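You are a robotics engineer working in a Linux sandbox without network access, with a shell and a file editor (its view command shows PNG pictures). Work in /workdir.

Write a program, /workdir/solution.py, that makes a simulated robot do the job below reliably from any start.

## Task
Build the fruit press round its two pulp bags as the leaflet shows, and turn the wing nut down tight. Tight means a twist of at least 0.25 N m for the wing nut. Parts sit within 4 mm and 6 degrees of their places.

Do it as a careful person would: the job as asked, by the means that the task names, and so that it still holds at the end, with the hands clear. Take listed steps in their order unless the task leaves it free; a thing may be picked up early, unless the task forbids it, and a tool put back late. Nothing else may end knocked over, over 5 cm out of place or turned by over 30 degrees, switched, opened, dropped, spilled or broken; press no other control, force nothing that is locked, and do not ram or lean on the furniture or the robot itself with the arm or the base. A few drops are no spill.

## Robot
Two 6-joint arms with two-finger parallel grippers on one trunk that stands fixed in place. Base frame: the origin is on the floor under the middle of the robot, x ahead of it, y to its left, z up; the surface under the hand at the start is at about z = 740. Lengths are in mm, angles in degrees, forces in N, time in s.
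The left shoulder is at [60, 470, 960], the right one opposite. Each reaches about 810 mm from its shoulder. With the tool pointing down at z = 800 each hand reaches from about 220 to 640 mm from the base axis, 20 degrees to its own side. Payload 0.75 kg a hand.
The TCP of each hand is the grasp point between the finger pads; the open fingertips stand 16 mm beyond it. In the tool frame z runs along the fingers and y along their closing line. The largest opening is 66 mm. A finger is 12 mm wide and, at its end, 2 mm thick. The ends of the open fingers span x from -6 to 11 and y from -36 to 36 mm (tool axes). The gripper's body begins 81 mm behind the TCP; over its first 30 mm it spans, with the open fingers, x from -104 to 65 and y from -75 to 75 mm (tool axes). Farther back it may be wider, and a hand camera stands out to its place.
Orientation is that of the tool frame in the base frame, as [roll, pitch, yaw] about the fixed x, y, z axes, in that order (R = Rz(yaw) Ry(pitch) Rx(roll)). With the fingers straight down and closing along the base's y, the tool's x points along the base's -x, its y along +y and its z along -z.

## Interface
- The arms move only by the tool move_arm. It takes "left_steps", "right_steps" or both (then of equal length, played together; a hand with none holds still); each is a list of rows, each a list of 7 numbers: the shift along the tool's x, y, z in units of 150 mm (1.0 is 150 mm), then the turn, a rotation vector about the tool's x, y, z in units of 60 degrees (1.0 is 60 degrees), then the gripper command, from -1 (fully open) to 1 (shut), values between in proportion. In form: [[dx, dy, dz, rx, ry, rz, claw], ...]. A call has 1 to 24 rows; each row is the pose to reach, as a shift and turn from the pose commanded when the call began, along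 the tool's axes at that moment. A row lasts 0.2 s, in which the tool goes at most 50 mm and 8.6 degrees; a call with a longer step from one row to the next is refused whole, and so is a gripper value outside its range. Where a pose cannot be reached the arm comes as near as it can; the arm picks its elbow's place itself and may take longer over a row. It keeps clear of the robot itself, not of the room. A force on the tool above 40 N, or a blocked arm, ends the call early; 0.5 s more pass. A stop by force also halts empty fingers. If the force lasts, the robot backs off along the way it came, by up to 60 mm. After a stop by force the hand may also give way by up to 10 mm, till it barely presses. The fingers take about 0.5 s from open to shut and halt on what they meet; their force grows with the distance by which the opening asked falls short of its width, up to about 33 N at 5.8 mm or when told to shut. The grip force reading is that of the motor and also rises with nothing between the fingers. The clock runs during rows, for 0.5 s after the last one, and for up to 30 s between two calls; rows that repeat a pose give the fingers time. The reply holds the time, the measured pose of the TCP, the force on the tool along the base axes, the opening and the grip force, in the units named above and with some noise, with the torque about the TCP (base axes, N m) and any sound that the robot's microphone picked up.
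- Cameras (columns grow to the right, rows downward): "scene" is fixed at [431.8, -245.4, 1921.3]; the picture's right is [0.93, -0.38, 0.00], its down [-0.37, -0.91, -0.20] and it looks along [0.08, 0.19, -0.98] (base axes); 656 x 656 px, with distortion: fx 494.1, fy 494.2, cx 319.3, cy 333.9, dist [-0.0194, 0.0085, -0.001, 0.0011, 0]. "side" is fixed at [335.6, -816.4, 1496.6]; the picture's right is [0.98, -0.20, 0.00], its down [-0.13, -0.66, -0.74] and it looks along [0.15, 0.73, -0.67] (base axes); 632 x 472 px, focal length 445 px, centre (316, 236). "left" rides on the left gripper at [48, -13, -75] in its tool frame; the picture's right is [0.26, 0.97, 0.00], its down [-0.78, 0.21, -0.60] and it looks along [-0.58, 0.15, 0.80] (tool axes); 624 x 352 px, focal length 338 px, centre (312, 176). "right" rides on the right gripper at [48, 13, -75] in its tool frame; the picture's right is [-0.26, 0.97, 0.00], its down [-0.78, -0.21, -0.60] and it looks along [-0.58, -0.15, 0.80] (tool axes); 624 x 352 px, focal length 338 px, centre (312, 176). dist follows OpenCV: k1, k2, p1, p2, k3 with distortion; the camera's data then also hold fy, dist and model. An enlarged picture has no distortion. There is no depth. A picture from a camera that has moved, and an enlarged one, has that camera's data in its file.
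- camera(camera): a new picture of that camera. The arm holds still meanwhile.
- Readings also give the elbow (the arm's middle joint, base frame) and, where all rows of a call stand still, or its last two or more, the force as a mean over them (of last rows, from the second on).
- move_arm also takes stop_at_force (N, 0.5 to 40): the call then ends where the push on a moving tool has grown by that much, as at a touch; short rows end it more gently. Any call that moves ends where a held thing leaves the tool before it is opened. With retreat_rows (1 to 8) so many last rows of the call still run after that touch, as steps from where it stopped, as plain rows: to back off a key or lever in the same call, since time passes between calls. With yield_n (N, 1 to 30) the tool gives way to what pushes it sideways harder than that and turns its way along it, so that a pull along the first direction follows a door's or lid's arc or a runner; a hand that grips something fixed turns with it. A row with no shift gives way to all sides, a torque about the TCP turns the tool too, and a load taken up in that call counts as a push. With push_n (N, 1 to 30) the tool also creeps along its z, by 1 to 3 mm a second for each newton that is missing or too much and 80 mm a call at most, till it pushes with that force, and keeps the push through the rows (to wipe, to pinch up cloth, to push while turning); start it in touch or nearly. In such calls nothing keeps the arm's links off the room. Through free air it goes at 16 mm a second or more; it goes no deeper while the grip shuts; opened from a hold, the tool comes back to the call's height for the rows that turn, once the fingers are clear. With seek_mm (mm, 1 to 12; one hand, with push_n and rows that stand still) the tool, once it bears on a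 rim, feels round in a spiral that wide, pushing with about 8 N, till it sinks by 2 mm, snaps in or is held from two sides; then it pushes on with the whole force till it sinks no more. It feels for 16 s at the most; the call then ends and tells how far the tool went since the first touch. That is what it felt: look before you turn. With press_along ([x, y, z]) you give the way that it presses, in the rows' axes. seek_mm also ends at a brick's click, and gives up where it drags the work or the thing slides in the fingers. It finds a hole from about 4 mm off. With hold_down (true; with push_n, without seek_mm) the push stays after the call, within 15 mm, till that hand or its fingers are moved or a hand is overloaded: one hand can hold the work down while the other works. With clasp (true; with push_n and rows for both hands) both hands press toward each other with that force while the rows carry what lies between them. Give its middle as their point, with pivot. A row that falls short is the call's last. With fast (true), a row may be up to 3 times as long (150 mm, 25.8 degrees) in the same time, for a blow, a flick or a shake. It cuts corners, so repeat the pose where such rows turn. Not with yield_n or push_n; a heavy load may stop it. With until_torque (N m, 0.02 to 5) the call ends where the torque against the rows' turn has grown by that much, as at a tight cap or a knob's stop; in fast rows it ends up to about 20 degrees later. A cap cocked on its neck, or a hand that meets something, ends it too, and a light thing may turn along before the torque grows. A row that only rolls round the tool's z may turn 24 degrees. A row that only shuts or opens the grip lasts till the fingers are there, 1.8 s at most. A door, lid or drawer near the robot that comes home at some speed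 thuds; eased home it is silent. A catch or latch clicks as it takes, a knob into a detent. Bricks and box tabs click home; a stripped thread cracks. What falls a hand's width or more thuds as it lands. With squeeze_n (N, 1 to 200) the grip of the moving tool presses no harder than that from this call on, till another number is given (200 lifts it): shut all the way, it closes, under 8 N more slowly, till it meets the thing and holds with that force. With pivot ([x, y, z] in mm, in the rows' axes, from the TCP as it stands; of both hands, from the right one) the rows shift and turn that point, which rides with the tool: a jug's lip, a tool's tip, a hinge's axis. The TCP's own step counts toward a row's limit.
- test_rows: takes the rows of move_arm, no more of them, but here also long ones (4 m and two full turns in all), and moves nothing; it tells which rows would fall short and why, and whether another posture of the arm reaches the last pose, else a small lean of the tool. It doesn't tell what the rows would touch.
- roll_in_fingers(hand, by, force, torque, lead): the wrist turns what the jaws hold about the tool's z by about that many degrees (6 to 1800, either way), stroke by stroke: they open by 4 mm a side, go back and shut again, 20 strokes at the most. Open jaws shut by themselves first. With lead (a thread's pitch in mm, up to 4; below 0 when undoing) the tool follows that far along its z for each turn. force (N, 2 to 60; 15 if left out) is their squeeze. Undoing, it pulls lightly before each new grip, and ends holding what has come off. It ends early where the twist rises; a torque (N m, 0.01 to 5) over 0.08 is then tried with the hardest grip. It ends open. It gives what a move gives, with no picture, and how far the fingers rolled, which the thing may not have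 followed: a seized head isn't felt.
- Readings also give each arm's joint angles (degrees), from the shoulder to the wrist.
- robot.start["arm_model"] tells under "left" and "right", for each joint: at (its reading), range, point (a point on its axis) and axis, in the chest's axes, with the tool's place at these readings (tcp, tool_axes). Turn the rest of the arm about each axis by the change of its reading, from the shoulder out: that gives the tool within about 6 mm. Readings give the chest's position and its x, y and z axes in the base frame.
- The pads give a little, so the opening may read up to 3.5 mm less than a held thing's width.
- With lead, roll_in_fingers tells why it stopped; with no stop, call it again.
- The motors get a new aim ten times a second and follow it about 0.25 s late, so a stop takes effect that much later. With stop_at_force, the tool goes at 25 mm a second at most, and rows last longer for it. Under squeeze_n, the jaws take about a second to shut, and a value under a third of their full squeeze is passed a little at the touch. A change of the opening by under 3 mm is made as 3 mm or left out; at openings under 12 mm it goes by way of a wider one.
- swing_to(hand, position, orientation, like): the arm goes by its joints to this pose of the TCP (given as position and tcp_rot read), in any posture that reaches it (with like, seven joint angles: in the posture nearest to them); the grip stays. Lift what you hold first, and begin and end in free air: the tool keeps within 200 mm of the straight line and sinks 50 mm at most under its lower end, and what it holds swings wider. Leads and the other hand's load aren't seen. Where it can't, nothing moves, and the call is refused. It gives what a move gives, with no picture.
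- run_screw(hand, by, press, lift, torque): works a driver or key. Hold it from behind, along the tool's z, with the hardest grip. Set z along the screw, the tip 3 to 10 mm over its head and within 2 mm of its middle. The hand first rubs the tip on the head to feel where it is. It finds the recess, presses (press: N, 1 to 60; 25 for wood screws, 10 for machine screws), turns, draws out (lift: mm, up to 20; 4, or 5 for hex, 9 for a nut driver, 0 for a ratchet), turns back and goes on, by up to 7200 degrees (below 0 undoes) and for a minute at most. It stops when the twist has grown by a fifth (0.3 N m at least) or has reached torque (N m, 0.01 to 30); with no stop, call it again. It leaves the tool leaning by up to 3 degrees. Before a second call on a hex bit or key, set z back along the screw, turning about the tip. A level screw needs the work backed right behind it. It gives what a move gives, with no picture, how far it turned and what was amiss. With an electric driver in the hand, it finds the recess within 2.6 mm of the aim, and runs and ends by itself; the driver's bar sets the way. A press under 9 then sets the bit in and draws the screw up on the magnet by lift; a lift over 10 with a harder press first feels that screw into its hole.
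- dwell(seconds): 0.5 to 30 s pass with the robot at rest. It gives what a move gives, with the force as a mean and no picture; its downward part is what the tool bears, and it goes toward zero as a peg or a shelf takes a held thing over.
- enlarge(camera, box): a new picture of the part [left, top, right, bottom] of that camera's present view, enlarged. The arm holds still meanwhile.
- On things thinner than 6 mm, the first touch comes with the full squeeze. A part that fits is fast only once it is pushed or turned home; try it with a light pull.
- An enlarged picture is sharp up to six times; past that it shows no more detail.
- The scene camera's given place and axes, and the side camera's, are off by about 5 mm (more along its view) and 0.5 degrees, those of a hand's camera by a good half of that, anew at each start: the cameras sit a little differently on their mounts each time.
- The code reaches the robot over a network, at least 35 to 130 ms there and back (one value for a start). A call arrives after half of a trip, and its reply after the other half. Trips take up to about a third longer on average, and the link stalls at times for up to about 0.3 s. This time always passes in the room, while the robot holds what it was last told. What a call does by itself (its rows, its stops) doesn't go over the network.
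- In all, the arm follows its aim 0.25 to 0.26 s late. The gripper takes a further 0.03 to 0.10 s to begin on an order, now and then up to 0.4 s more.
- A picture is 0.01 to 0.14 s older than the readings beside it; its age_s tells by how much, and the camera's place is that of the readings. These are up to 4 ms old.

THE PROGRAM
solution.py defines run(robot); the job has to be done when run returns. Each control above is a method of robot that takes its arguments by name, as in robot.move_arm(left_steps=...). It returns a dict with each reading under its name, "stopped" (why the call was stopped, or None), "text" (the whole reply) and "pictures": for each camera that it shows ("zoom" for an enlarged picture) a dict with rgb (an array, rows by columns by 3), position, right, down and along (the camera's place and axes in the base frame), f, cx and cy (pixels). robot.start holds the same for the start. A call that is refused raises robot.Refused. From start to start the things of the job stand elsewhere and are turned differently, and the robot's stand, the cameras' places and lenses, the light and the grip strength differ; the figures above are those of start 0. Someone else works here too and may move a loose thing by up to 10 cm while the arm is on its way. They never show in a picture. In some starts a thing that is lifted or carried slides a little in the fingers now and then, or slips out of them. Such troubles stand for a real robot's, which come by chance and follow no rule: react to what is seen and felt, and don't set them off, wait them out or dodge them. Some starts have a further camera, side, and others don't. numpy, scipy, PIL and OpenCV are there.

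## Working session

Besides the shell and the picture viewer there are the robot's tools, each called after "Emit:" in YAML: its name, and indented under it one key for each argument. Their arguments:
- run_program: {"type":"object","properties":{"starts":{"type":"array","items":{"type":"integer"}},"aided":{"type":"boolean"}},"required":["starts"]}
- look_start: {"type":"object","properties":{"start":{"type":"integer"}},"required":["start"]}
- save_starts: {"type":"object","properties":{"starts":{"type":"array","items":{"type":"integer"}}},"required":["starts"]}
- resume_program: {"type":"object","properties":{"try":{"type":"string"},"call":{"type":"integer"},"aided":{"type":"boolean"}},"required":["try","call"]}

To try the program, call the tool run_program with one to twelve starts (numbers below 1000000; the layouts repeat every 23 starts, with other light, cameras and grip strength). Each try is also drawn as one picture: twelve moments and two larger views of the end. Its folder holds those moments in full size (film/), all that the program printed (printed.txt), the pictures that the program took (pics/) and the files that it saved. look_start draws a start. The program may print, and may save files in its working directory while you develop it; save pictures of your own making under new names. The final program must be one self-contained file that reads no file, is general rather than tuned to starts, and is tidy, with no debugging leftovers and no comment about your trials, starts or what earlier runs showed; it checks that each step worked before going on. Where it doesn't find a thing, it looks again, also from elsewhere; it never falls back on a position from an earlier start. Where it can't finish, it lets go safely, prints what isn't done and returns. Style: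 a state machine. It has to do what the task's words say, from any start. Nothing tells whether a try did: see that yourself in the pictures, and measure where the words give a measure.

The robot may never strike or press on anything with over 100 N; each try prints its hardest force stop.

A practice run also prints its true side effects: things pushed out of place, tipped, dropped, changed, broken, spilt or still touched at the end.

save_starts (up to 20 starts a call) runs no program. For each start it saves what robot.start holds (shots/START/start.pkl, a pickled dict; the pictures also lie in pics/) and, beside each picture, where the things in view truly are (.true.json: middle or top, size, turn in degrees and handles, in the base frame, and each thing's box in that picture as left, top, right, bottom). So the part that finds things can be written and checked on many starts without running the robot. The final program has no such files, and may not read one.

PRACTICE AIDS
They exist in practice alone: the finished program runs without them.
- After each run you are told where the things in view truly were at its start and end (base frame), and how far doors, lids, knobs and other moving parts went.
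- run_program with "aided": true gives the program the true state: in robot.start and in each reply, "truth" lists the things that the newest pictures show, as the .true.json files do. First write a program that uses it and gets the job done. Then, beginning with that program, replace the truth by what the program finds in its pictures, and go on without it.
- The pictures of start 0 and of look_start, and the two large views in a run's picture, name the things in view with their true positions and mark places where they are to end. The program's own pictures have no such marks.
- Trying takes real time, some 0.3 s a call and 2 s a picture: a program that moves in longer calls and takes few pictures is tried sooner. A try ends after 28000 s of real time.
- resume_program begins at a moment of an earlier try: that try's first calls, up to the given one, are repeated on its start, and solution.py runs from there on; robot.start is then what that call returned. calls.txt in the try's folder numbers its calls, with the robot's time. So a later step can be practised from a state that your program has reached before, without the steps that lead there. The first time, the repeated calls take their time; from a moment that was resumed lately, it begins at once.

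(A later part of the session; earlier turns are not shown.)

```bash
cd /workdir && cat src/20_kit.py src/25_parts.py devlog.py tmp/m_exp.py st lg rs.py
```

```text
# ---------------------------------------------------------------- the bench

TABLE, MAT, RACK, FLOOR, SPINDLE_TOP = 740.0, 752.0, 776.0, 818.0, 982.0
MAT_OUTLINE = oblong(330, 860) + [-50, 0]
SOCKETS = [oblong(39.4, 19.2) + [38.2 + x, 258.2 + y] for x in (-33, 33) for y in range(-92, 93, 46)]

GROUND = Solids.box((-255, 600), (-590, 590), (TABLE - 40, TABLE)) + Solids.prism(MAT_OUTLINE, TABLE - 10, MAT)
RACK_SOLID = Solids.union(Solids.prism(outline, MAT - 10, RACK) for outline in SOCKETS)
BENCH = GROUND + RACK_SOLID
BENCH_EDGES = Edges.union([Edges.wall(MAT_OUTLINE, 0, MAT, "top", 16),
                           *(Edges.wall(outline, 0, RACK, "top", 14) for outline in SOCKETS)])
OTHER_EDGES = Edges.union([Edges.wall(oblong(900, 1180) + [195, 0], 0, TABLE, "top", 30),
                           Edges.wall(MAT_OUTLINE, TABLE, MAT, "foot", 16),
                           *(Edges.wall(outline, MAT, RACK, "foot sides", 14) for outline in SOCKETS),
                           *(Edges.wall(oblong(31.4, 11.4)[::-1] + outline.mean(0), 0, RACK, "top", 14)
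                             for outline in SOCKETS)])
# The counter beside the table and the leaflet's stand, with room for what lies on them.
FURNITURE = Solids.box((-300, 600), (-900, -600), (700, 830)) + Solids.box((370, 600), (-320, 320), (700, 1050))


# ---------------------------------------------------------------- the parts

class Kind:
    """A sort of part, in a frame about its middle whose z is up in the finished press.

    shape: its convex pieces and its visible edges. weight: in kg. tint: ranges of redness and yellowness
    next to wood. rests: the directions that may point up. twins: the turns that leave it as it is.
    pinches: where the jaws can take it, each as closing line, middle, width and merit; the fingers
    may lean about the closing line by any multiple of lean. contrast: how clearly its edges show.
    """

    def __init__(self, name, count, shape, weight, tint, rests, twins, pinches, lean=10, contrast=1.0):
        self.name, self.count, self.weight, self.pinches = name, count, weight, pinches
        self.lean, self.contrast = lean, contrast
        self.tint, self.twins = np.array(tint), np.array(twins)
        pieces, self.edges = shape
        self.solids = Solids.union(map(Solids.hull, pieces))
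        self.core = self.solids.grown(-0.8 if len(pieces) > 1 else -3.5)
        self.points, self.normals = skin(pieces, 240)
        self.corners = np.unique(np.concatenate(pieces), axis=0)
        self.outline = np.vstack([self.corners, self.edges.points[::max(1, len(self.edges) // 44)]])
        self.dots = np.vstack([self.outline, self.points[::2]])
        self.rests = [self.resting(unit(up)) for up in rests]

    def resting(self, up):
        """The pose in which the part lies on the mat with that side up."""
        R = Rotation.align_vectors([Z], [up])[0].as_matrix()
        return pose(R, (MAT - (self.corners @ up).min()) * Z)

    def matches(self, view, points):
        """Which of the points show this kind's colour in a view."""
        tints = view.colours(points)[:, None, 1:] - view.wood
        return ((tints > self.tint[:, ::2]) & (tints < self.tint[:, 1::2])).all(2).any(1)


class Part:
    def __init__(self, kind, T, quality=1.0):
        self.kind, self.pose, self.quality = kind, T, quality

    @property
    def solids(self):
        return self.kind.solids.at(self.pose)

    @property
    def core(self):
        return self.kind.core.at(self.pose)

    @property
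    def edges(self):
        return self.kind.edges.at(self.pose)

    @property
    def middle(self):
        return self.pose[:3, 3]

    @property
    def points(self):
        return apply(self.pose, np.vstack([self.kind.points, self.kind.edges.points]))


def bodies(parts):
    return Solids.union(part.solids for part in parts)


def spins(count, *flips):
    """The turns about z, and the half turns about other axes, that leave a shape as it is."""
    return [turn(Z, 360 * i / count) @ flip
            for flip in (np.eye(4), *(turn(axis, 180) for axis in flips)) for i in range(count)]


def plain(outline, height, rounding):
    """A prism; its rounded edges make it look smaller than it is."""
    piece = prism(outline, -height / 2, height / 2)
    return [piece], Edges.hull(piece * (1 - np.asarray(rounding) / np.ptp(piece, axis=0)))


def bore(radius, low, high, count=12):
    return Edges.wall(circle(radius, count)[::-1], low, high, "top foot")


def base_shape():
    """The pan with its slotted ring and its spindle, in the world frame."""
    outer, inner = (circle(apothem / np.cos(np.radians(18)), 10) for apothem in (67.8, 52.6))
    spout = np.array([(-104, 16, 806), (-128.8, 8.1, 793.8), (-128.8, -8.1, 793.8), (-104, -16, 806)])
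    pieces = [prism(circle(106, 14), 780, 809), prism(outer, 800, FLOOR), prism(circle(7.2, 12), FLOOR, SPINDLE_TOP),
              np.vstack([spout, spout * [1, 1, 0] + 785 * Z]),
              *(prism(circle(11, 8) + 92 * heading(a)[:2], MAT, 785) for a in (60, 180, 300))]
    return pieces, Edges.union([
        Edges.wall(outer, 0, FLOOR + 1, "top"), Edges.wall(inner, 0, FLOOR - 0.3, "top"),
        Edges.wall(circle(104, 64), 0, 809, "top", 12), Edges.wall(circle(99, 64)[::-1], 0, 809, "top", 12),
        Edges.wall(circle(7, 24), FLOOR + 10, SPINDLE_TOP - 4, "sides", 10),
        *(Edges.line(a, b, Z, normal, 6) for a, b, normal in zip(spout, spout[1:], (Y, -X, -Y)))])


def sleeve_shape():
    return ring(8, 9.6, -40, 40, 8), Edges.wall(circle(9.4, 16), -40, 40, step=12) + bore(8, -40, 40, 16)


def hoop_shape():
    edges = Edges.wall(circle(71.6, 40), -9.5, 9.5, step=12) + bore(55.8, 5, 9.5, 40)
    return ring(55.8, 72, -9.5, 9.5, 20), edges


def plate_shape():
    pieces, edges = plain(oblong(72, 34), 12, (0.2, 0.2, 0.8))
    return pieces, edges + Edges.wall(circle(8.5, 12)[::-1], 0, 5.6, "top") + Edges.wall(circle(8.5, 12), -5.6, 0, "foot")


def nut_shape():
    wing = np.array([(x, s * y, z) for x, y, *zs in ((14, 7.2, -7.3, 12.6), (45, 4.9, 7.3, 23))
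                     for z in zs for s in (1, -1)])
    pieces = [prism(circle(17, 14), -13, 13), wing, wing * [-1, -1, 1]]
    edges = Edges.union([Edges.wall(circle(17, 20), -13, 13), bore(7.5, -13, 13, 10), *map(Edges.hull, pieces[1:])])
    return pieces, edges[Solids.union(map(Solids.hull, pieces)).distance(edges.points) > -1]


def across_segment(radius, cut, zs):
    """Pinches from the flat to the round side of a segment; off its middle they squeeze it out."""
    ys = (0, 10, -10, 15, -15, 19, -19)
    widths = [np.sqrt(radius ** 2 - max(abs(y) - 5, 0) ** 2) - cut for y in ys]
    return [(X, ((width + cut - radius) / 2, y, z), width, -(y / 11) ** 2) for y, width in zip(ys, widths) for z in zs]


def scoops():
    """Pinches for a bag that has fallen over: one finger works its way under an end, the other bears on top."""
    pinches = []
    for apart, askew, aside in itertools.product((24, 31), (0, 20, -20, 40, -40), (0, 10, -10, 20, -20)):
        back, y, _ = apart * heading(askew)
        ends = [((13 - aside ** 2 / 200, aside, 43), (-19.5, aside + y, 43 - back))]
        ends += [((-13.5, aside - y, 43), (19.5 - aside ** 2 / 100, aside, 43 - back))] * (abs(aside) < 15)
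        pinches += [(unit(b - a), (a + b) / 2, np.linalg.norm(b - a) + 2, -5 - (askew / 25) ** 2 - (aside / 14) ** 2)
                    for a, b in np.array(ends)]
    return pinches


WOOD, MIRROR = [(-0.25, 0.25, -0.14, 1)], [(-1, 0.2, -1, 1)]
RED, PULP, IRON = [(0.28, 2, -1, 1), (-0.2, 2, -1, -0.14)], [(-0.08, 0.7, -1, -0.14)], [(-1, 0.0, -1, -0.11)]

BASE = Kind("base", 1, base_shape(), 1.0, RED, [], spins(1), [])
SLEEVE = Kind("sleeve", 1, sleeve_shape(), 0.03, MIRROR, [Z, X], spins(18, X),
              [(X, (0, 0, z), 19, 0) for z in (0, 14, 24, 31)], 90, 0.78)
STAVE = Kind("stave", 10, plain(oblong(10, 30), 120, 1.05), 0.025, WOOD,
             [X, Z, Y, (1, 0, 1.1), (0, 1, 1.2), (1, 0.45, 0), (1, 0, 0.3)], spins(2, X),
             [(Y, (0, 0, z), 30, merit) for z, merit in ((0, 0), (25, 0), (42, 0), (52, 0), (55, -1))]
             + [(X, (0, y, z), 10, -y / 10) for y in (0, 8) for z in (0, 25, 42, 52)])
HOOP = Kind("hoop", 1, hoop_shape(), 0.12, RED, [Z], spins(24),
            [(X, (63.9, 0, z), 16.2, merit) for z, merit in ((-1, 0), (3, -1))])
BAG = Kind("bag", 2, plain(segment(50.9, 11.9), 86, (0.7, 3.4, 5.6)), 0.15, PULP, [Z, X, -X, (-1, 0.2, 0), (-1, 0.45, 0)], spins(1, X),
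           across_segment(50.9, 11.9, (0, 20, 31)) + scoops(), contrast=0.92)
BOARD = Kind("board", 2, plain(segment(51.7, 8.5), 22, (0.8, 1, 1.1)), 0.05, WOOD,
             [Z, (0.45, 0, 1), (-0.45, 0, 1), (0, 0.45, 1), (0, -0.45, 1)], spins(1, X),
             across_segment(51.7, 8.5, (0, 4))
             + [(Z, (x, y, 0), 22, -1) for x, y in ((10, 0), (-11, 0), (-11, 36), (2, 25))])
BLOCK = Kind("block", 2, plain(oblong(22, 80), 24, 0.8), 0.03, WOOD, [Z, Y], spins(2, X),
             [(axis, y * Y + side * np.cross(axis, Y), width, -y / 30)
              for axis, width in ((X, 22), (Z, 24)) for y in (0, 18, 31) for side in (0, 4)])
PLATE = Kind("plate", 1, plate_shape(), 0.15, IRON, [Z], spins(2, X),
             [(Y, (x, 0, 0), 34, -x / 15) for x in (0, 14, 27)] + [(Z, (26, 0, 0), 12, -2)])
NUT = Kind("nut", 1, nut_shape(), 0.1, RED, [Z, Y, -Z, (0.4, 0, 1), (0, 0.4, 1)], spins(2),
           [(Y, (0, 0, z), 34, 0) for z in (-5, 0, 5)] + [(Y, (33, 0, 10), 12, -2), (Z, (0, 11, 0), 26, -1)])
KINDS = (HOOP, BAG, NUT, PLATE, BOARD, BLOCK, SLEEVE, STAVE)


# ======================================================================== development only
import pickle, time, os, traceback, sys
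np.set_printoptions(precision=1, suppress=True, linewidth=250)
class D: move={}; cap=1e9; log=None; pics=0; time=0; calls=0; servo=[]; n=0; fits=[]; robot=None; states={}; real={}
def LOG(*a):
    if D.log is None: D.log=open('log.txt','w',buffering=1)
    print(f'{D.time:.0f}s c{D.calls} u{time.process_time():.0f}',*a,file=D.log)
class Spy:
    def __init__(s,r): s.r=r; s.start=r.start; s.Refused=r.Refused
    def __getattr__(s,name):
        f=getattr(s.r,name)
        def g(**k):
            if D.time>D.cap: raise Enough()
            t0=time.time()
            try: r=f(**k)
            except s.Refused as e: LOG('REFUSED',name,e); raise
            if name=='swing_to': LOG('  swing_to',np.round(k['like']),r[k['hand']+'_joint angles'])
            D.calls+=1; D.real[name]=D.real.get(name,0)+time.time()-t0; D.time=r.get('time',D.time); D.reply=r
            if name in('camera','enlarge'):
                D.pics+=1
                for p in r['pictures'].values(): p['index']=D.pics
            else: D.move=r
            if r.get('stopped'): LOG('STOPPED',name,r['stopped'],[(r.get(h+'_moment'),r.get(h+'_contact_force')) for h in HANDS])
            return r
        return g
def wrap(owner,name,after=None,before=None):
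    f=owner[name] if isinstance(owner,dict) else getattr(owner,name)
    def g(*a,**k):
        b=before(*a,**k) if before else None
        r=f(*a,**k)
        if after: after(r,b,*a,**k)
        return r
    if isinstance(owner,dict): owner[name]=g
    else: setattr(owner,name,g)
_of=View.of.__func__
def _of2(cls,picture,*a,**k):
    v=_of(cls,picture,*a,**k); v.index=picture.get('index'); return v
View.of=classmethod(_of2)
def tile(view,part,guess,cover,size=300):
    d=np.linalg.norm(part.middle-view.eye); radius=np.linalg.norm(part.kind.corners,axis=1).max()+18
    k=max(size/(2*radius*view.focal/d),size/view.size[0]); c=np.clip(view.project(part.middle),np.minimum(size/2/k,view.size/2),np.maximum(view.size-size/2/k,view.size/2))
    M=np.array([[k,0,size/2-k*c[0]],[0,k,size/2-k*c[1]]])
    im=cv2.warpAffine((255*(np.clip(view.image[...,::-1]-12,0,255)/255)**.75).astype(np.uint8),M,(size,size))
    e=part.kind.edges.at(part.pose); L=D.cell.built[0].edges
    for e,col,cv in ((e,(0,255,0),cover+part.kind.core.at(part.pose)),(L,(255,128,0),cover.grown(-1)+part.solids)):
        e=e[view.shown(e,cv)]
        for a,b in zip(view.project(e.points-.4*e.halves),view.project(e.points+.4*e.halves)):
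            cv2.line(im,tuple(((M@[*a,1])*16).astype(int).tolist()),tuple(((M@[*b,1])*16).astype(int).tolist()),col,1,cv2.LINE_AA,4)
    cv2.putText(im,f'{D.n}/{getattr(view,"index","")} q{part.quality:.2f}',(3,14),0,.45,(255,255,255),1)
    return im
def _measured(r,b,cell,part,views,frame,sigmas,wide,cover,others=()):
    D.cell=cell; D.n+=1; who=sys._getframe(2).f_code.co_name
    LOG(f'  fit{D.n} {who} {part.kind.name} q{r.quality:.2f} views',[getattr(v,'index',None) for v in views],'d',twist(inv(frame)@r.pose@inv(part.pose)@frame),'at',r.middle)
    os.makedirs('fits',exist_ok=True)
    if views: cv2.imwrite(f'fits/{D.n:03d}.jpg',np.hstack([tile(v,r,part,cover) for v in views]),[1,88])
    D.fits.append(dict(n=D.n,who=who,kind=part.kind.name,guess=part.pose,pose=r.pose,q=r.quality,frame=frame,sigmas=sigmas,wide=wide,cover=(cover.planes.astype(np.float32),cover.corners.astype(np.float32)) if who!='close_in' else None,built=[(p.kind.name,p.pose) for p in cell.built],
        views=[dict(index=getattr(v,'index',None),T=v.T,doubt=v.doubt,q=getattr(v,'q',None),opening=getattr(v,'opening',None),cover=(v.cover.planes.astype(np.float32),v.cover.corners.astype(np.float32))) for v in views],arms=[(a.q,a.opening,a.tool) for a in cell.arms]))
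wrap(Cell,'measure',_measured)
_refine=locate_camera
def _located(r,T0,view,*a):
    LOG(f'    cam {getattr(view,"index","top")}',*((f'q{r.quality:.2f} n{r.count}',r.d[:3],r.d[3:].round(2).tolist()) if r else ['none']))
wrap(globals(),'locate_camera',_located)
def _zoomed(r,T0,cell,*a):
    if np.abs(T0-cell.press).max()>1e-6: LOG('    PRESS MOVED to',twist(cell.press)[[0,1,5]])
wrap(Cell,'press_zoom',_zoomed,lambda cell,*a:cell.press.copy())
_solve=Fit.solve
def _solve2(f,*a,**k):
    r=_solve(f,*a,**k)
    if f.edges is BASE.edges: LOG(f'    pan q{f.quality:.2f} n{f.count}',f.d[[0,1,5]])
    return r
Fit.solve=_solve2
def _glided(r,q0,arm,*tools,**k):
    want=arm.joints(tools[-1],arm.q); aim=joints_near(arm.hand,arm.q,arm.aim)
    D.servo.append(dict(hand=arm.hand,q0=q0,want=want,aim=aim,q=arm.q,weight=arm.slack.weight,kind=arm.load and arm.load.kind.name,free=k.get('free',True),legs=len(tools),time=D.time,state=arm.slack.state.copy(),force=D.move[arm.hand+'_contact_force'],op='glide'))
    foot=PAD if not arm.load else apply(arm.load.pose,arm.load.kind.corners)[np.argsort(apply(arm.held.pose,arm.load.kind.corners)[:,2])[:len(arm.load.kind.corners)//2]].mean(0)
    LOG(f'  glide {arm.hand[0]}{"" if k.get("free",True) else "*"} {np.linalg.norm(arm.tool[:3,3]-arm.calibration.tool(q0)[:3,3]):.0f}mm miss',arm.miss(tools[-1],foot),'F',np.round(D.move[arm.hand+'_contact_force']),*(['M',D.move[arm.hand+'_moment']] if 'until_torque' in k else []),f'open {arm.opening}')
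wrap(Arm,'glide',_glided,lambda arm,*a,**k:arm.q.copy())
def _swung(r,q0,arm,*stops):
    q=stops[-1]
    D.servo.append(dict(hand=arm.hand,q0=q0,want=q,aim=joints_near(arm.hand,arm.q,arm.aim),q=arm.q,weight=arm.slack.weight,kind=arm.load and arm.load.kind.name,free=True,time=D.time,op='swing'))
    LOG(f'  swing {arm.hand[0]}',q.round().astype(int),len(stops),'err',arm.q-q)
wrap(Arm,'swing',_swung,lambda arm,*a:arm.q.copy())
wrap(Arm,'set_jaws',lambda r,b,arm,o,*a,**k:LOG(f'  jaws {arm.hand[0]} {o:.0f} -> {arm.opening} force',D.move.get(arm.hand+'_finger_force')))
def _surveyed(r,b,cell,*a):
    LOG('survey',' '.join(f'{p.kind.name[:3]}{p.middle.round().astype(int).tolist()}q{p.quality*100:.0f}'.replace(', ',',') for p in cell.loose))
    for a in cell.arms: LOG('cal',a.hand,a.calibration.values[6:12],a.calibration.values[16:])
wrap(Cell,'survey',_surveyed)
def _finder(r,b,f,top,views,parts):
    D.finder=f
wrap(Finder,'__init__',_finder)
def _top(r,b,cell,*a):
    f=D.finder; im=(255*(np.clip(f.top.image[...,::-1]-12,0,255)/255)**.8).astype(np.uint8)
    for p in f.parts:
        e=p.kind.edges.at(p.pose); e=e[f.top.shown(e,p.kind.core.at(p.pose))]
        cv2.polylines(im,f.top.project(e.points[:,None]+e.halves[:,None]*[[.5],[-.5]]).round().astype(np.int32),False,(0,255,0),1)
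    cv2.imwrite(f'survey{D.pics}.jpg',cv2.rotate(im,cv2.ROTATE_90_COUNTERCLOCKWISE))
    pickle.dump(dict(scene=cell.scene,pics=D.pics,built=[(p.kind.name,p.pose) for p in cell.built],loose=[(p.kind.name,p.pose,p.quality) for p in cell.loose],views=[dict(index=v.index,T=v.T,doubt=v.doubt,cover=(v.cover.planes,v.cover.corners)) for v in f.views[1:]]),open(f'survey{D.pics}.pkl','wb')); D.finder=None
wrap(Cell,'survey',_top)
wrap(globals(),'look_at_nut',lambda r,b,cell,t:LOG(f'NUT asked {t:.0f} went {r:.0f} z {cell.built[-1].middle[2]:.2f} yaw {azimuth(cell.built[-1].pose[:,0]):.0f} gap {thread_left(cell):.2f}'))
wrap(globals(),'plan_twisting',lambda r,b,*a:LOG('TWIST',r[0].hand,'dir',r[1][:3,2],'x',r[1][:3,0],'q',r[2].q[0].round(),'angle',r[3]))
wrap(globals(),'plan_cranking',lambda r,b,*a:LOG('CRANK',r[0].hand,r[1],r[2].round()))
wrap(globals(),'twist_nut',lambda r,b,*a:LOG('TWISTED hand %.0f nut %.0f resisted %s'%r))
class Enough(BaseException): pass
def describe(p):
    if isinstance(p,tuple): return 'pass '+describe(p[1])
    if isinstance(p,Nudge): return f'nudge {p.part.kind.name}{p.part.middle.round()} {p.arm.hand} tip{apply(p.tool,FINGERTIP[None])[0].round()} dir{p.tool[:3,2].round(2).tolist()} bearing{p.bearing.round()} stroke{p.stroke.round()} to{p.outcome[:3,3].round()} score {p.score:.1f}'
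    if isinstance(p,Taking): return f'take {p.part.kind.name}{p.part.middle.round()} {p.arm.hand} w{p.width:.0f} pad{apply(p.grasp,PAD[None])[0].round()} dir{p.tool[:3,2].round(2).tolist()} q{p.q.round()} way{p.way.shifts[1].round()} then {p.taker and p.taker.hand} score {p.score:.1f} skew {np.linalg.norm(twist(inv(p.grasp)@p.approach)[3:]):.0f}'
    if isinstance(p,Putting): return f'put {p.goal[:3,3].round()} drop {p.drop} q{p.way_in.q[0].round()} in{p.way_in.shifts.round().tolist()} back{p.way_back.shifts[1].round()} score {p.score:.1f}'
    return str(p)
def snapshot(b):
    c=b.cell; P=lambda ps:[(p.kind.name,p.pose,p.quality) for p in ps]
    return dict(calls=D.calls,left=len(b.jobs),loose=P(c.loose),built=P(c.built),scene=c.scene,close_up=c.close_up,whole={k:(v[:,:,:0] if k=='rgb' else v) for k,v in c.robot.start['pictures']['scene'].items()},
        arms=[dict(aim=a.aim,q=a.q,claw=a.claw,opening=a.opening,width=a.width,cal=dict(a.calibration.__dict__),slack={k:np.copy(v) for k,v in a.slack.__dict__.items() if k!='hand'},load=a.load and P([a.load])[0]) for a in c.arms])
for _s in State:
    if _s is not State.END:
        def _before(b,_s=_s):
            D.cell=b.cell; LOG(_s.name,b.jobs and b.job.kind.name,describe(b.plan) if _s.name in('PICK','HAND_OVER','PUT','NUDGE') else '')
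            if b.cell.scene is not None: D.states[D.calls,_s.name]=snapshot(b)
        def _state(b,f=getattr(Builder,_s.name.lower()),before=_before):
            before(b)
            try: return f(b)
            except Trouble: raise
            except Exception: LOG(traceback.format_exc()); raise
        setattr(Builder,_s.name.lower(),_state)
_print=print
def print(*a,**k):
    _print(*a,**k)
    if 'file' not in k: LOG('PRINT',*a)
def main(builder): builder.run()
def resume_from(robot): return None
def run(robot):
    try:
        spy=Spy(robot); src=resume_from(robot)
        if src:
            folder,call=src[:2]; folder='/workdir/runs/'+folder; D.time=robot.start.get('time',0)
            spy.start=pickle.load(open(folder+'/start.pkl' if os.path.exists(folder+'/start.pkl') else '/workdir/shots/%s/start.pkl'%folder.split('start')[1],'rb'))
        pickle.dump({k:v for k,v in spy.start.items() if k!='truth'},open('start.pkl','wb'))
        b=Builder(spy)
        if src:
            S=pickle.load(open(folder+'/states.pkl','rb')); key=[k for k in S if k[0]==call][-1]; restore(b,S[key]); b.jobs=b.jobs[len(b.jobs)-S[key]['left']:]; D.calls=call; D.state=State[key[1]]; b.jobs and b.rate_grasps()
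        main(b)
    except Enough: _print('cut off'); LOG('cut off')
    except Exception: LOG(traceback.format_exc()); _print(traceback.format_exc()[-600:])
    finally:
        pickle.dump(dict(servo=D.servo,fits=D.fits),open('data.pkl','wb')); pickle.dump(D.states,open('states.pkl','wb'))
        _print(f'time {D.time:.0f} calls {D.calls} pics {D.pics} cpu {time.process_time():.0f}'); LOG({k:round(v) for k,v in D.real.items()})
KIND={k.name:k for k in KINDS+(BASE,)}
def restore(b,s):
    c=b.cell; P=lambda ps:[Part(KIND[n],np.array(T),q) for n,T,q in ps]
    c.loose,c.built,c.scene=P(s['loose']),P(s['built']),s['scene']; c.close_up=s['close_up']; c.stands=RACK_SOLID+FURNITURE+TRUNK.at(s['arms'][0]['cal']['base'])
    for a,t in zip(c.arms,s['arms']):
        a.aim,a.q,a.claw,a.opening,a.width=t['aim'],t['q'],t['claw'],t['opening'],t['width']; a.calibration.__dict__.update(t['cal']); a.slack.__dict__.update(t['slack']); a.slack.weight=float(a.slack.weight)
        a.load=t['load'] and P([t['load']])[0]
def main(b):
    try: s=which(b.cell.robot)
    except Exception: s=None
    LOG('start',s); L=LEAFLET; D.cap=1500
    b.jobs={25:L[-1:],29:L[12:],30:L[12:],39:L[12:]}.get(s,L[:])
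    if s in (25,29,30,39):
        tighten=b.tighten
        def stepped():
            glide=Arm.glide
            def g(arm,*tools,**k):
                if 'until_torque' not in k: return glide(arm,*tools,**k)
                c=b.cell.built[-1].middle; T0=arm.tool
                for a in [0,0.01,*np.arange(1.5,28,1.5)]:
                    glide(arm,shift(c)@turn(Z,-a)@shift(-c)@T0,free=False)
                    F=np.array(D.move[arm.hand+'_contact_force']); M=np.array(D.move[arm.hand+'_moment']); R=arm.calibration.base[:3,:3]
                    LOG(f'STEP {a:.1f} hand {-twist(arm.tool@inv(T0))[5]:.1f} Mz {M[2]:.2f} about nut {M[2]+np.cross(arm.tool[:3,3]-c,R@F)[2]/1000:.2f} F',F)
            Arm.glide=g
            try: twist_nut(b.cell,40)
            finally: Arm.glide=glide
        def t():
            if s==25 and not b.twists: stepped()
            st=tighten()
            if st is State.FINISH and s in (25,29): stepped(); stepped()
            return st
        b.tighten=t
    b.run()
#!/bin/bash
# st run start [from to]: states and troubles only
./lg $1 $2 ${3:-0} ${4:-99999} | grep -E "^[0-9]+s c[0-9]+ (PICK|NUDGE|HAND_OVER|PUT|LAY_DOWN|PRINT|SURVEY|STOPPED|REFUSED|CRANK |TWIST )" | sed -E 's/ (stave|bag|hoop|board|block|plate|nut|sleeve) (take|put|pass take|nudge)//; s/ way\[[^]]*\]//; s/ in\[\[.*score/ score/; s/; the commanded.*//; s/move_arm stopped in //' | cut -c1-${W:-150}
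#!/bin/bash
# lg run start from to : compact log
awk -v a=${3:-0} -v b=${4:-99999} '{c=substr($2,2)+0; if(c>=a&&c<=b) print}' /workdir/runs/$(printf %03d $1)_start$2/log.txt | sed -E 's/ u[0-9]+ +/ /; s/\[ +/[/g; s/ +/ /g; s/\. / /g; s/\.\]/]/g; s/, /,/g' | cut -c1-${W:-230}
"""load a state of a run: b=state(run,start,call)"""
import sys,os,pickle,time,numpy as np,warnings; warnings.simplefilter('ignore')
os.makedirs('/workdir/tmp/rs',exist_ok=True); os.chdir('/workdir/tmp/rs')
exec(compile(open('/workdir/lib.py').read()+open('/workdir/devlog.py').read(),'sol.py','exec'),globals())
print=_print
def state(run,start,call,name=None):
    f=f'/workdir/runs/{run:03d}_start{start}'
    class R:
        class Refused(Exception): pass
    r=R(); r.start=pickle.load(open(f+'/start.pkl','rb')); b=Builder(r); S=pickle.load(open(f+'/states.pkl','rb'))
    key=[k for k in S if k[0]<=call and name in (None,k[1])][-1]; restore(b,S[key]); b.jobs=list(LEAFLET[len(LEAFLET)-S[key]['left']:]); b.key=key
    return b
def show(b):
    g=Grasps.of(b.job.kind); b.rate_grasps()
    for a,v in b.values.items():
        print(a.hand,np.isfinite(v).sum(),'of',len(v),' | '.join(f'{v[i]:.1f} w{g.widths[i]:.0f} pad{apply(g.poses[0,i],PAD[None])[0].round()} dir{g.poses[0,i,:3,2].round(1)} x{g.poses[0,i,:3,0].round(1)}'.replace(' -0.',' 0').replace('. ',' ').replace('  ',' ') for i in ranked(v,60)[::12]))
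```

```bash
cd /workdir && for s in 34 37; do echo == $s; W=130 ./st 19 $s; done
```

```text
== 34
7s c3 SURVEY sleeve 
68s c56 PICK sleeve[-165 -155 793] right w19 pad[0 0 31] dir[-0.0,-0.0,-1.0] q[45 24 102 1 54 -86] then
100s c69 HAND_OVER sleeve[-137 23 920] left w19 pad[-0 -0 -31] dir[-0.46,-0.69,-0.56] q[36 49 61 56 79 53] way[16
120s c88 PUT [0 0 858] drop 3 q[38 33 81 -59 -37 52] score 1.4
124s c89 REFUSED swing_to it found no way there; nothing moved
156s c118 PICK stave[1 376 813] left w10 pad[0 0 42] dir[0.36,-0.92,-0.17] q[-11 40 108 -89 -75 34] the
173s c131 PUT [55 18 852] drop 2 q[31 52 65 -77 -45 62] score 4.9
195s c156 PICK stave[92 289 813] left w30 pad[0 -0 52] dir[0.17,-0.97,-0.17] q[0 55 72 -94 -75 56] then 
210s c168 HAND_OVER stave[-136 93 1000] right w10 pad[0 0 0] dir[0.76,0.63,0.15] q[68 34 98 35 -57 -32] way[-46 -4
239s c189 PUT [55 -18 852] drop 2 q[33 51 49 31 51 -54] score
264s c218 PICK stave[-88 365 813] left w10 pad[0 -0 0] dir[0.59,0.27,-0.77] q[35 18 129 -77 36 125] the
281s c232 PUT [34 47 852] drop 2 q[43 46 58 -8 42 13] score 4.8
303s c257 PICK stave[33 377 765] left w10 pad[0 0 -42] dir[0.2,-0.33,-0.92] q[0 39 93 29 42 66] then righ
321s c270 HAND_OVER stave[-136 93 920] right w10 pad[-0 0 52] dir[0.65,0.74,-0.18] q[56 32 106 14 -38 78] way[-60 
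348s c290 PUT [34 -47 852] drop 2 q[41 32 100 16 -33 -12] score 4
374s c316 PICK stave[-34 426 757] left w30 pad[2 0 -54] dir[-0.12,-0.75,-0.65] q[-16 50 83 -137 -77 41] t
393s c329 PUT [0 58 852] drop 12 q[32 45 52 -144 -64 -69] score 3.1
424s c357 PICK stave[-100 138 758] right w30 pad[3 -0 53] dir[0.36,0.34,-0.87] q[63 53 68 -17 32 -149] t
440s c370 PUT [0 -58 852] drop 12 q[24 37 76 68 57 -100] score 1
464s c395 PICK stave[-152 361 757] left w30 pad[3 0 -25] dir[-0.04,0.04,-1.0] q[21 24 119 -4 41 -102] the
482s c409 PUT [-34 47 852] drop 2 q[41 47 103 -19 -60 10] score 
506s c434 PICK stave[138 351 765] left w30 pad[0 -0 25] dir[0.18,0.09,-0.98] q[18 56 54 -11 64 -148] then
524s c447 HAND_OVER stave[-188 -46 1000] right w10 pad[0 0 -25] dir[-0.46,0.68,-0.57] q[32 22 87 57 82 -97] way[0 
550s c465 PUT [-34 -47 852] drop 2 q[57 54 40 -40 90 -85] score 3.8
584s c494 PICK stave[107 404 759] left w30 pad[0 0 -52] dir[0.18,-0.54,-0.82] q[-8 50 75 41 58 90] then N
598s c506 PUT [-55 18 852] drop 12 q[61 36 73 -56 48 79] score 1
629s c533 PICK stave[-161 3 757] right w30 pad[3 -0 -0] dir[-0.0,-0.01,-1.0] q[57 51 65 1 65 -134] then Non
658s c547 PUT [-55 -18 852] drop 2 q[60 44 103 48 -66 -25] in[[-17.0,-13.0,28.0],[-35.0,-25.0,55.0]] back[-29 -21 109] s
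686s c574 PICK hoop[-125 250 762] left w16 pad[62 -17 3] dir[0.15,0.62,-0.77] q[46 55 67 -35 85 134] then No
702s c587 PUT [0 0 907] drop 0 q[39 48 47 -144 -70 106] score -0.2
739s c618 PICK bag[32 -185 796] right w39 pad[0 0 20] dir[-0.18,0.29,-0.94] q[20 55 50 21 81 73] then left s
754s c629 HAND_OVER bag[-136 93 920] left w37 pad[-1 -19 -31] dir[0.17,-0.99,0.01] q[30 36 123 125 79 18] way[-11 65
785s c649 PUT [31 0 861] drop 36 q[30 50 46 68 61 -82] score 2.1
817s c677 PICK bag[68 -332 795] right w38 pad[-0 15 31] dir[0.03,-0.5,-0.86] q[25 56 48 -27 88 -66] then None
837s c690 PUT [-31 0 861] drop 36 q[37 40 45 -155 -76 -56] score 1.
846s c692 REFUSED swing_to it found no way there; nothing moved
871s c718 PICK board[-4 -444 761] right w42 pad[-0 17 6] dir[0.81,0.19,-0.56] q[-8 33 135 -24 -45 40] t
894s c732 PUT [0 30 915] drop 7 q[59 46 53 -47 60 74] score 1.4
923s c759 PICK board[-10 -326 763] right w42 pad[-0 -17 6] dir[-0.01,0.76,-0.65] q[-7 45 93 -123 -65 47] th
941s c772 PUT [0 -30 915] drop 7 q[56 37 70 -52 56 83] score -0
960s c795 PICK block[-67 -272 765] right w22 pad[-0 -18 4] dir[-0.15,0.75,-0.65] q[0 42 100 -123 -64 39]
977s c809 PUT [22 0 938] drop 0 q[29 45 53 -130 -62 102] score 3.1
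1003s c831 PICK block[-112 -157 764] right w22 pad[-0 -18 4] dir[-0.21,0.45,-0.87] q[24 37 99 -139 -51 63] 
1018s c844 PUT [-22 0 938] drop 0 q[36 43 48 -153 -71 121] score 2.1
1036s c866 PICK plate[-195 -247 759] right w34 pad[2 -0 2] dir[-0.39,-0.5,-0.77] q[41 45 89 -6 85 -11] th
1058s c880 PUT [0 0 956] drop 5 q[54 43 44 -33 70 -120] score 3.
1089s c906 PICK nut[-161 -407 766] right w34 pad[0 0 -5] dir[-0.58,-0.27,-0.77] q[13 41 98 -6 80 -8] then N
1106s c918 PUT [0 0 987] drop 2 q[48 32 64 -15 46 -156] score 4.7
1127s c941 CRANK [] 
1127s c941 CRANK right (10,180,50) [62 44 60 95 -59 -81]
1264s c1017 TWIST right dir [1 0.2 -0.2] x [-0.2 -0 -1 ] q [30 37 82 -77 -50 59] angle 100.0
1300s c1038 CRANK [] 
1300s c1038 TWIST left dir [0.8 0 -0.6] x [-0.6 -0 -0.8] q [55 39 61 -48 41 61] angle 73.8676807815119
1342s c1059 CRANK [] 
1342s c1059 TWIST right dir [-0.6 0 -0.8] x [0.8 -0 -0.6] q [35 45 44 34 68 -59] angle 73.8676807815119
1385s c1081 CRANK [] 
1385s c1081 TWIST left dir [-1 0.2 -0.2] x [0.2 -0 -1 ] q [63 51 55 91 -61 -76] angle 73.8676807815119
1428s c1102 CRANK [] 
1428s c1102 TWIST left dir [-0.8 -0.2 -0.6] x [0.6 0.1 -0.8] q [55 39 61 -49 42 62] angle 73.8676807815119
1430s c1103 STOPPED row 3 (left hand): the force on the tool passed its limit at 40 N (the readings are from a
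1430s c1103 PRINT TIGHTEN: the left arm stopped: stopped in row 3 (left hand): the force on the tool passed its limit at 40 N (the
1433s c1105 STOPPED row 7 (left hand): the arm was blocked
1433s c1105 PRINT RECOVER: the left arm stopped: stopped in row 7 (left hand): the arm was blocked
1436s c1107 STOPPED row 7 (left hand): the arm was blocked
1436s c1107 PRINT RECOVER: the left arm stopped: stopped in row 7 (left hand): the arm was blocked
1439s c1109 STOPPED row 4 (left hand): the held thing left the tool
1439s c1109 PRINT RECOVER: the left arm stopped: stopped in row 4 (left hand): the held thing left the tool
1442s c1114 CRANK [] 
1442s c1114 TWIST left dir [-1 -0.2 -0.2] x [0.2 0 -1 ] q [57 38 82 64 -35 -53] angle 73.8676807815119
1466s c1128 STOPPED row 20 (left hand): the torque grew by the amount asked
1481s c1136 PRINT The press is built and the wing nut is tight.
== 37
7s c3 SURVEY sleeve 
68s c56 PICK sleeve[-165 -155 793] right w19 pad[0 0 31] dir[0.0,-0.0,-1.0] q[55 36 82 -1 61 -94] then 
94s c68 HAND_OVER sleeve[-195 -4 920] left w19 pad[-0 -0 -31] dir[-0.04,-0.87,-0.48] q[34 19 122 94 46 18] way[-9
114s c86 PUT [0 0 858] drop 3 q[47 17 108 27 -41 -22] score 2.0
148s c115 PICK stave[-45 180 772] left w30 pad[3 -0 53] dir[0.49,0.28,-0.82] q[49 34 111 -56 40 -58] th
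167s c128 PUT [55 18 852] drop 2 q[54 47 66 101 -68 -73] score 4.1
206s c155 PICK stave[40 464 753] left w30 pad[0 0 -0] dir[-0.15,0.53,-0.84] q[4 52 71 147 -74 -54] then rig
222s c166 HAND_OVER stave[-146 -75 920] right w10 pad[0 0 -52] dir[-0.3,0.53,-0.8] q[40 34 74 38 68 -78] way[24 -5
250s c185 PUT [55 -18 852] drop 2 q[38 57 42 -127 -40 -62] score 
253s c186 REFUSED swing_to it found no way there; nothing moved
279s c211 PICK stave[-157 -59 758] right w30 pad[3 -0 41] dir[0.5,-0.03,-0.87] q[65 56 61 -35 54 90] then
311s c228 HAND_OVER stave[-195 -4 920] left w10 pad[-0 0 52] dir[0.21,-0.97,0.15] q[32 29 140 135 88 -132] way[-14
336s c246 PUT [34 47 852] drop 2 q[35 38 56 1 64 1] score 4.7
369s c274 PICK stave[-181 122 757] left w30 pad[0 -0 52] dir[-0.59,-0.25,-0.76] q[33 40 102 36 65 33] the
394s c289 HAND_OVER stave[-146 -75 920] right w10 pad[0 0 52] dir[0.75,0.6,-0.27] q[64 17 125 -143 40 -122] way[-5
420s c307 PUT [34 -47 852] drop 2 q[49 51 41 -14 48 24] score
456s c336 PICK stave[-188 208 758] left w30 pad[3 -0 0] dir[0.0,0.04,-1.0] q[35 21 125 -4 33 41] then No
470s c347 LAY_DOWN stave 
478s c352 SURVEY stave 
510s c376 PICK stave[-119 151 757] left w30 pad[3 -0 0] dir[-0.0,-0.01,-1.0] q[35 31 105 1 41 34] then No
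524s c387 PUT [0 58 852] drop 2 q[15 49 88 -79 -83 41] score 0.1
558s c417 PICK stave[115 149 757] left w30 pad[0 0 -52] dir[0.07,-0.01,-1.0] q[18 65 38 -1 71 99] then righ
576s c431 HAND_OVER stave[-197 -144 920] right w10 pad[0 0 42] dir[-0.65,0.75,-0.12] q[30 36 99 76 92 -24] way[45 
606s c450 PUT [0 -58 852] drop 2 q[63 53 58 99 -61 107] score 4.5
646s c482 PICK stave[-97 266 765] left w30 pad[3 0 -52] dir[0.04,-0.09,-1.0] q[25 25 113 5 35 -69] then N
660s c493 PUT [-34 47 852] drop 2 q[28 27 122 -32 -66 17] score
683s c518 PICK stave[-58 250 757] left w30 pad[3 -0 1] dir[0.27,0.22,-0.94] q[30 29 113 -34 33 -80] then r
700s c531 HAND_OVER stave[-197 -144 920] right w30 pad[-2 -0 -54] dir[0.26,0.96,0.04] q[37 20 140 -40 -79 41] way[
734s c555 PUT [-34 -47 852] drop 12 q[50 37 65 3 36 -5] score 1
775s c587 PICK stave[201 269 745] left w30 pad[3 -0 26] dir[0.35,-0.02,-0.94] q[12 61 50 -4 47 12] then N
790s c598 PUT [-55 18 852] drop 2 q[57 24 116 -120 40 -37] score
815s c622 NUDGE stave[135 348 745] left tip[141 340 757] dir[0.21,-0.01,-0.98] bearing[-0 -0 -24] stroke[0 85 0] to[13
850s c633 SURVEY stave 
889s c660 PICK stave[133 431 746] left w30 pad[3 0 -53] dir[0.13,-0.47,-0.87] q[-19 64 45 31 72 -106] th
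897s c664 PRINT PICK: a pose is out of the left arm's reach
899s c665 SURVEY stave 
929s c689 PICK stave[137 411 745] left w30 pad[3 0 -51] dir[0.01,0.18,-0.98] q[-4 65 40 -11 71 90] then 
944s c699 PUT [-55 -18 852] drop 2 q[68 57 66 -95 93 122] score -0.3
972s c724 PICK hoop[-184 316 762] left w16 pad[45 -45 -1] dir[0.1,0.14,-0.99] q[25 21 125 -18 30 92] then 
988s c735 PUT [0 0 907] drop 4 q[42 38 57 9 76 -49] score -0.5
1049s c795 PRINT PUT: the hoop does not go into its place
1052s c799 PUT [0 0 907] drop 4 q[40 39 57 16 77 -54] score -0.7
1098s c854 PRINT PUT: the hoop does not go into its place
1101s c858 PUT [0 0 907] drop 4 q[40 39 58 15 76 -53] score -0.5
1150s c915 PRINT PUT: the hoop does not go into its place
1153s c919 LAY_DOWN hoop 
1164s c924 SURVEY hoop 
1199s c950 PICK hoop[-127 195 761] left w16 pad[0 64 -1] dir[0.18,-0.01,-0.98] q[41 28 111 -12 30 51] then
1214s c962 PUT [0 0 907] drop 0 q[43 36 61 7 72 -48] score 0.0
1263s c1014 PICK bag[111 -371 796] right w39 pad[0 0 31] dir[0.18,-0.04,-0.98] q[20 52 51 -7 67 41] then le
1280s c1026 HAND_OVER bag[-145 -5 1000] left w38 pad[-0 -17 -33] dir[-0.15,-0.96,0.24] q[26 34 114 111 91 50] way[11
1307s c1044 PUT [31 0 861] drop 36 q[24 36 61 51 64 -80] score 2.8
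1343s c1073 PICK bag[108 -245 796] right w39 pad[0 0 31] dir[0.65,-0.42,-0.64] q[43 63 44 125 -70 99] then
1360s c1086 HAND_OVER bag[-145 -5 920] left w38 pad[-0 15 -31] dir[-0.0,-0.99,-0.13] q[26 32 118 109 68 -1] way[-11 
1386s c1105 PUT [-31 0 861] drop 36 q[23 27 88 78 59 -108] score 2.1
1412s c1130 PICK board[-10 -195 764] right w43 pad[0 0 0] dir[0.01,0.64,-0.77] q[26 49 82 54 43 79] then
1428s c1141 HAND_OVER board[-145 -5 920] left w41 pad[-1 19 4] dir[0.18,-0.97,-0.17] q[33 21 128 124 58 -155] way[
1447s c1158 PUT [0 30 915] drop 7 q[58 33 101 75 -63 -45] score -1
1478s c1183 PICK board[-71 -444 758] right w43 pad[0 0 4] dir[-0.51,0.37,-0.78] q[4 49 80 23 82 -3] then
1492s c1194 HAND_OVER board[-195 -4 920] left w41 pad[-1 20 -7] dir[0.05,-0.99,-0.12] q[34 21 132 121 65 43] way[-
```

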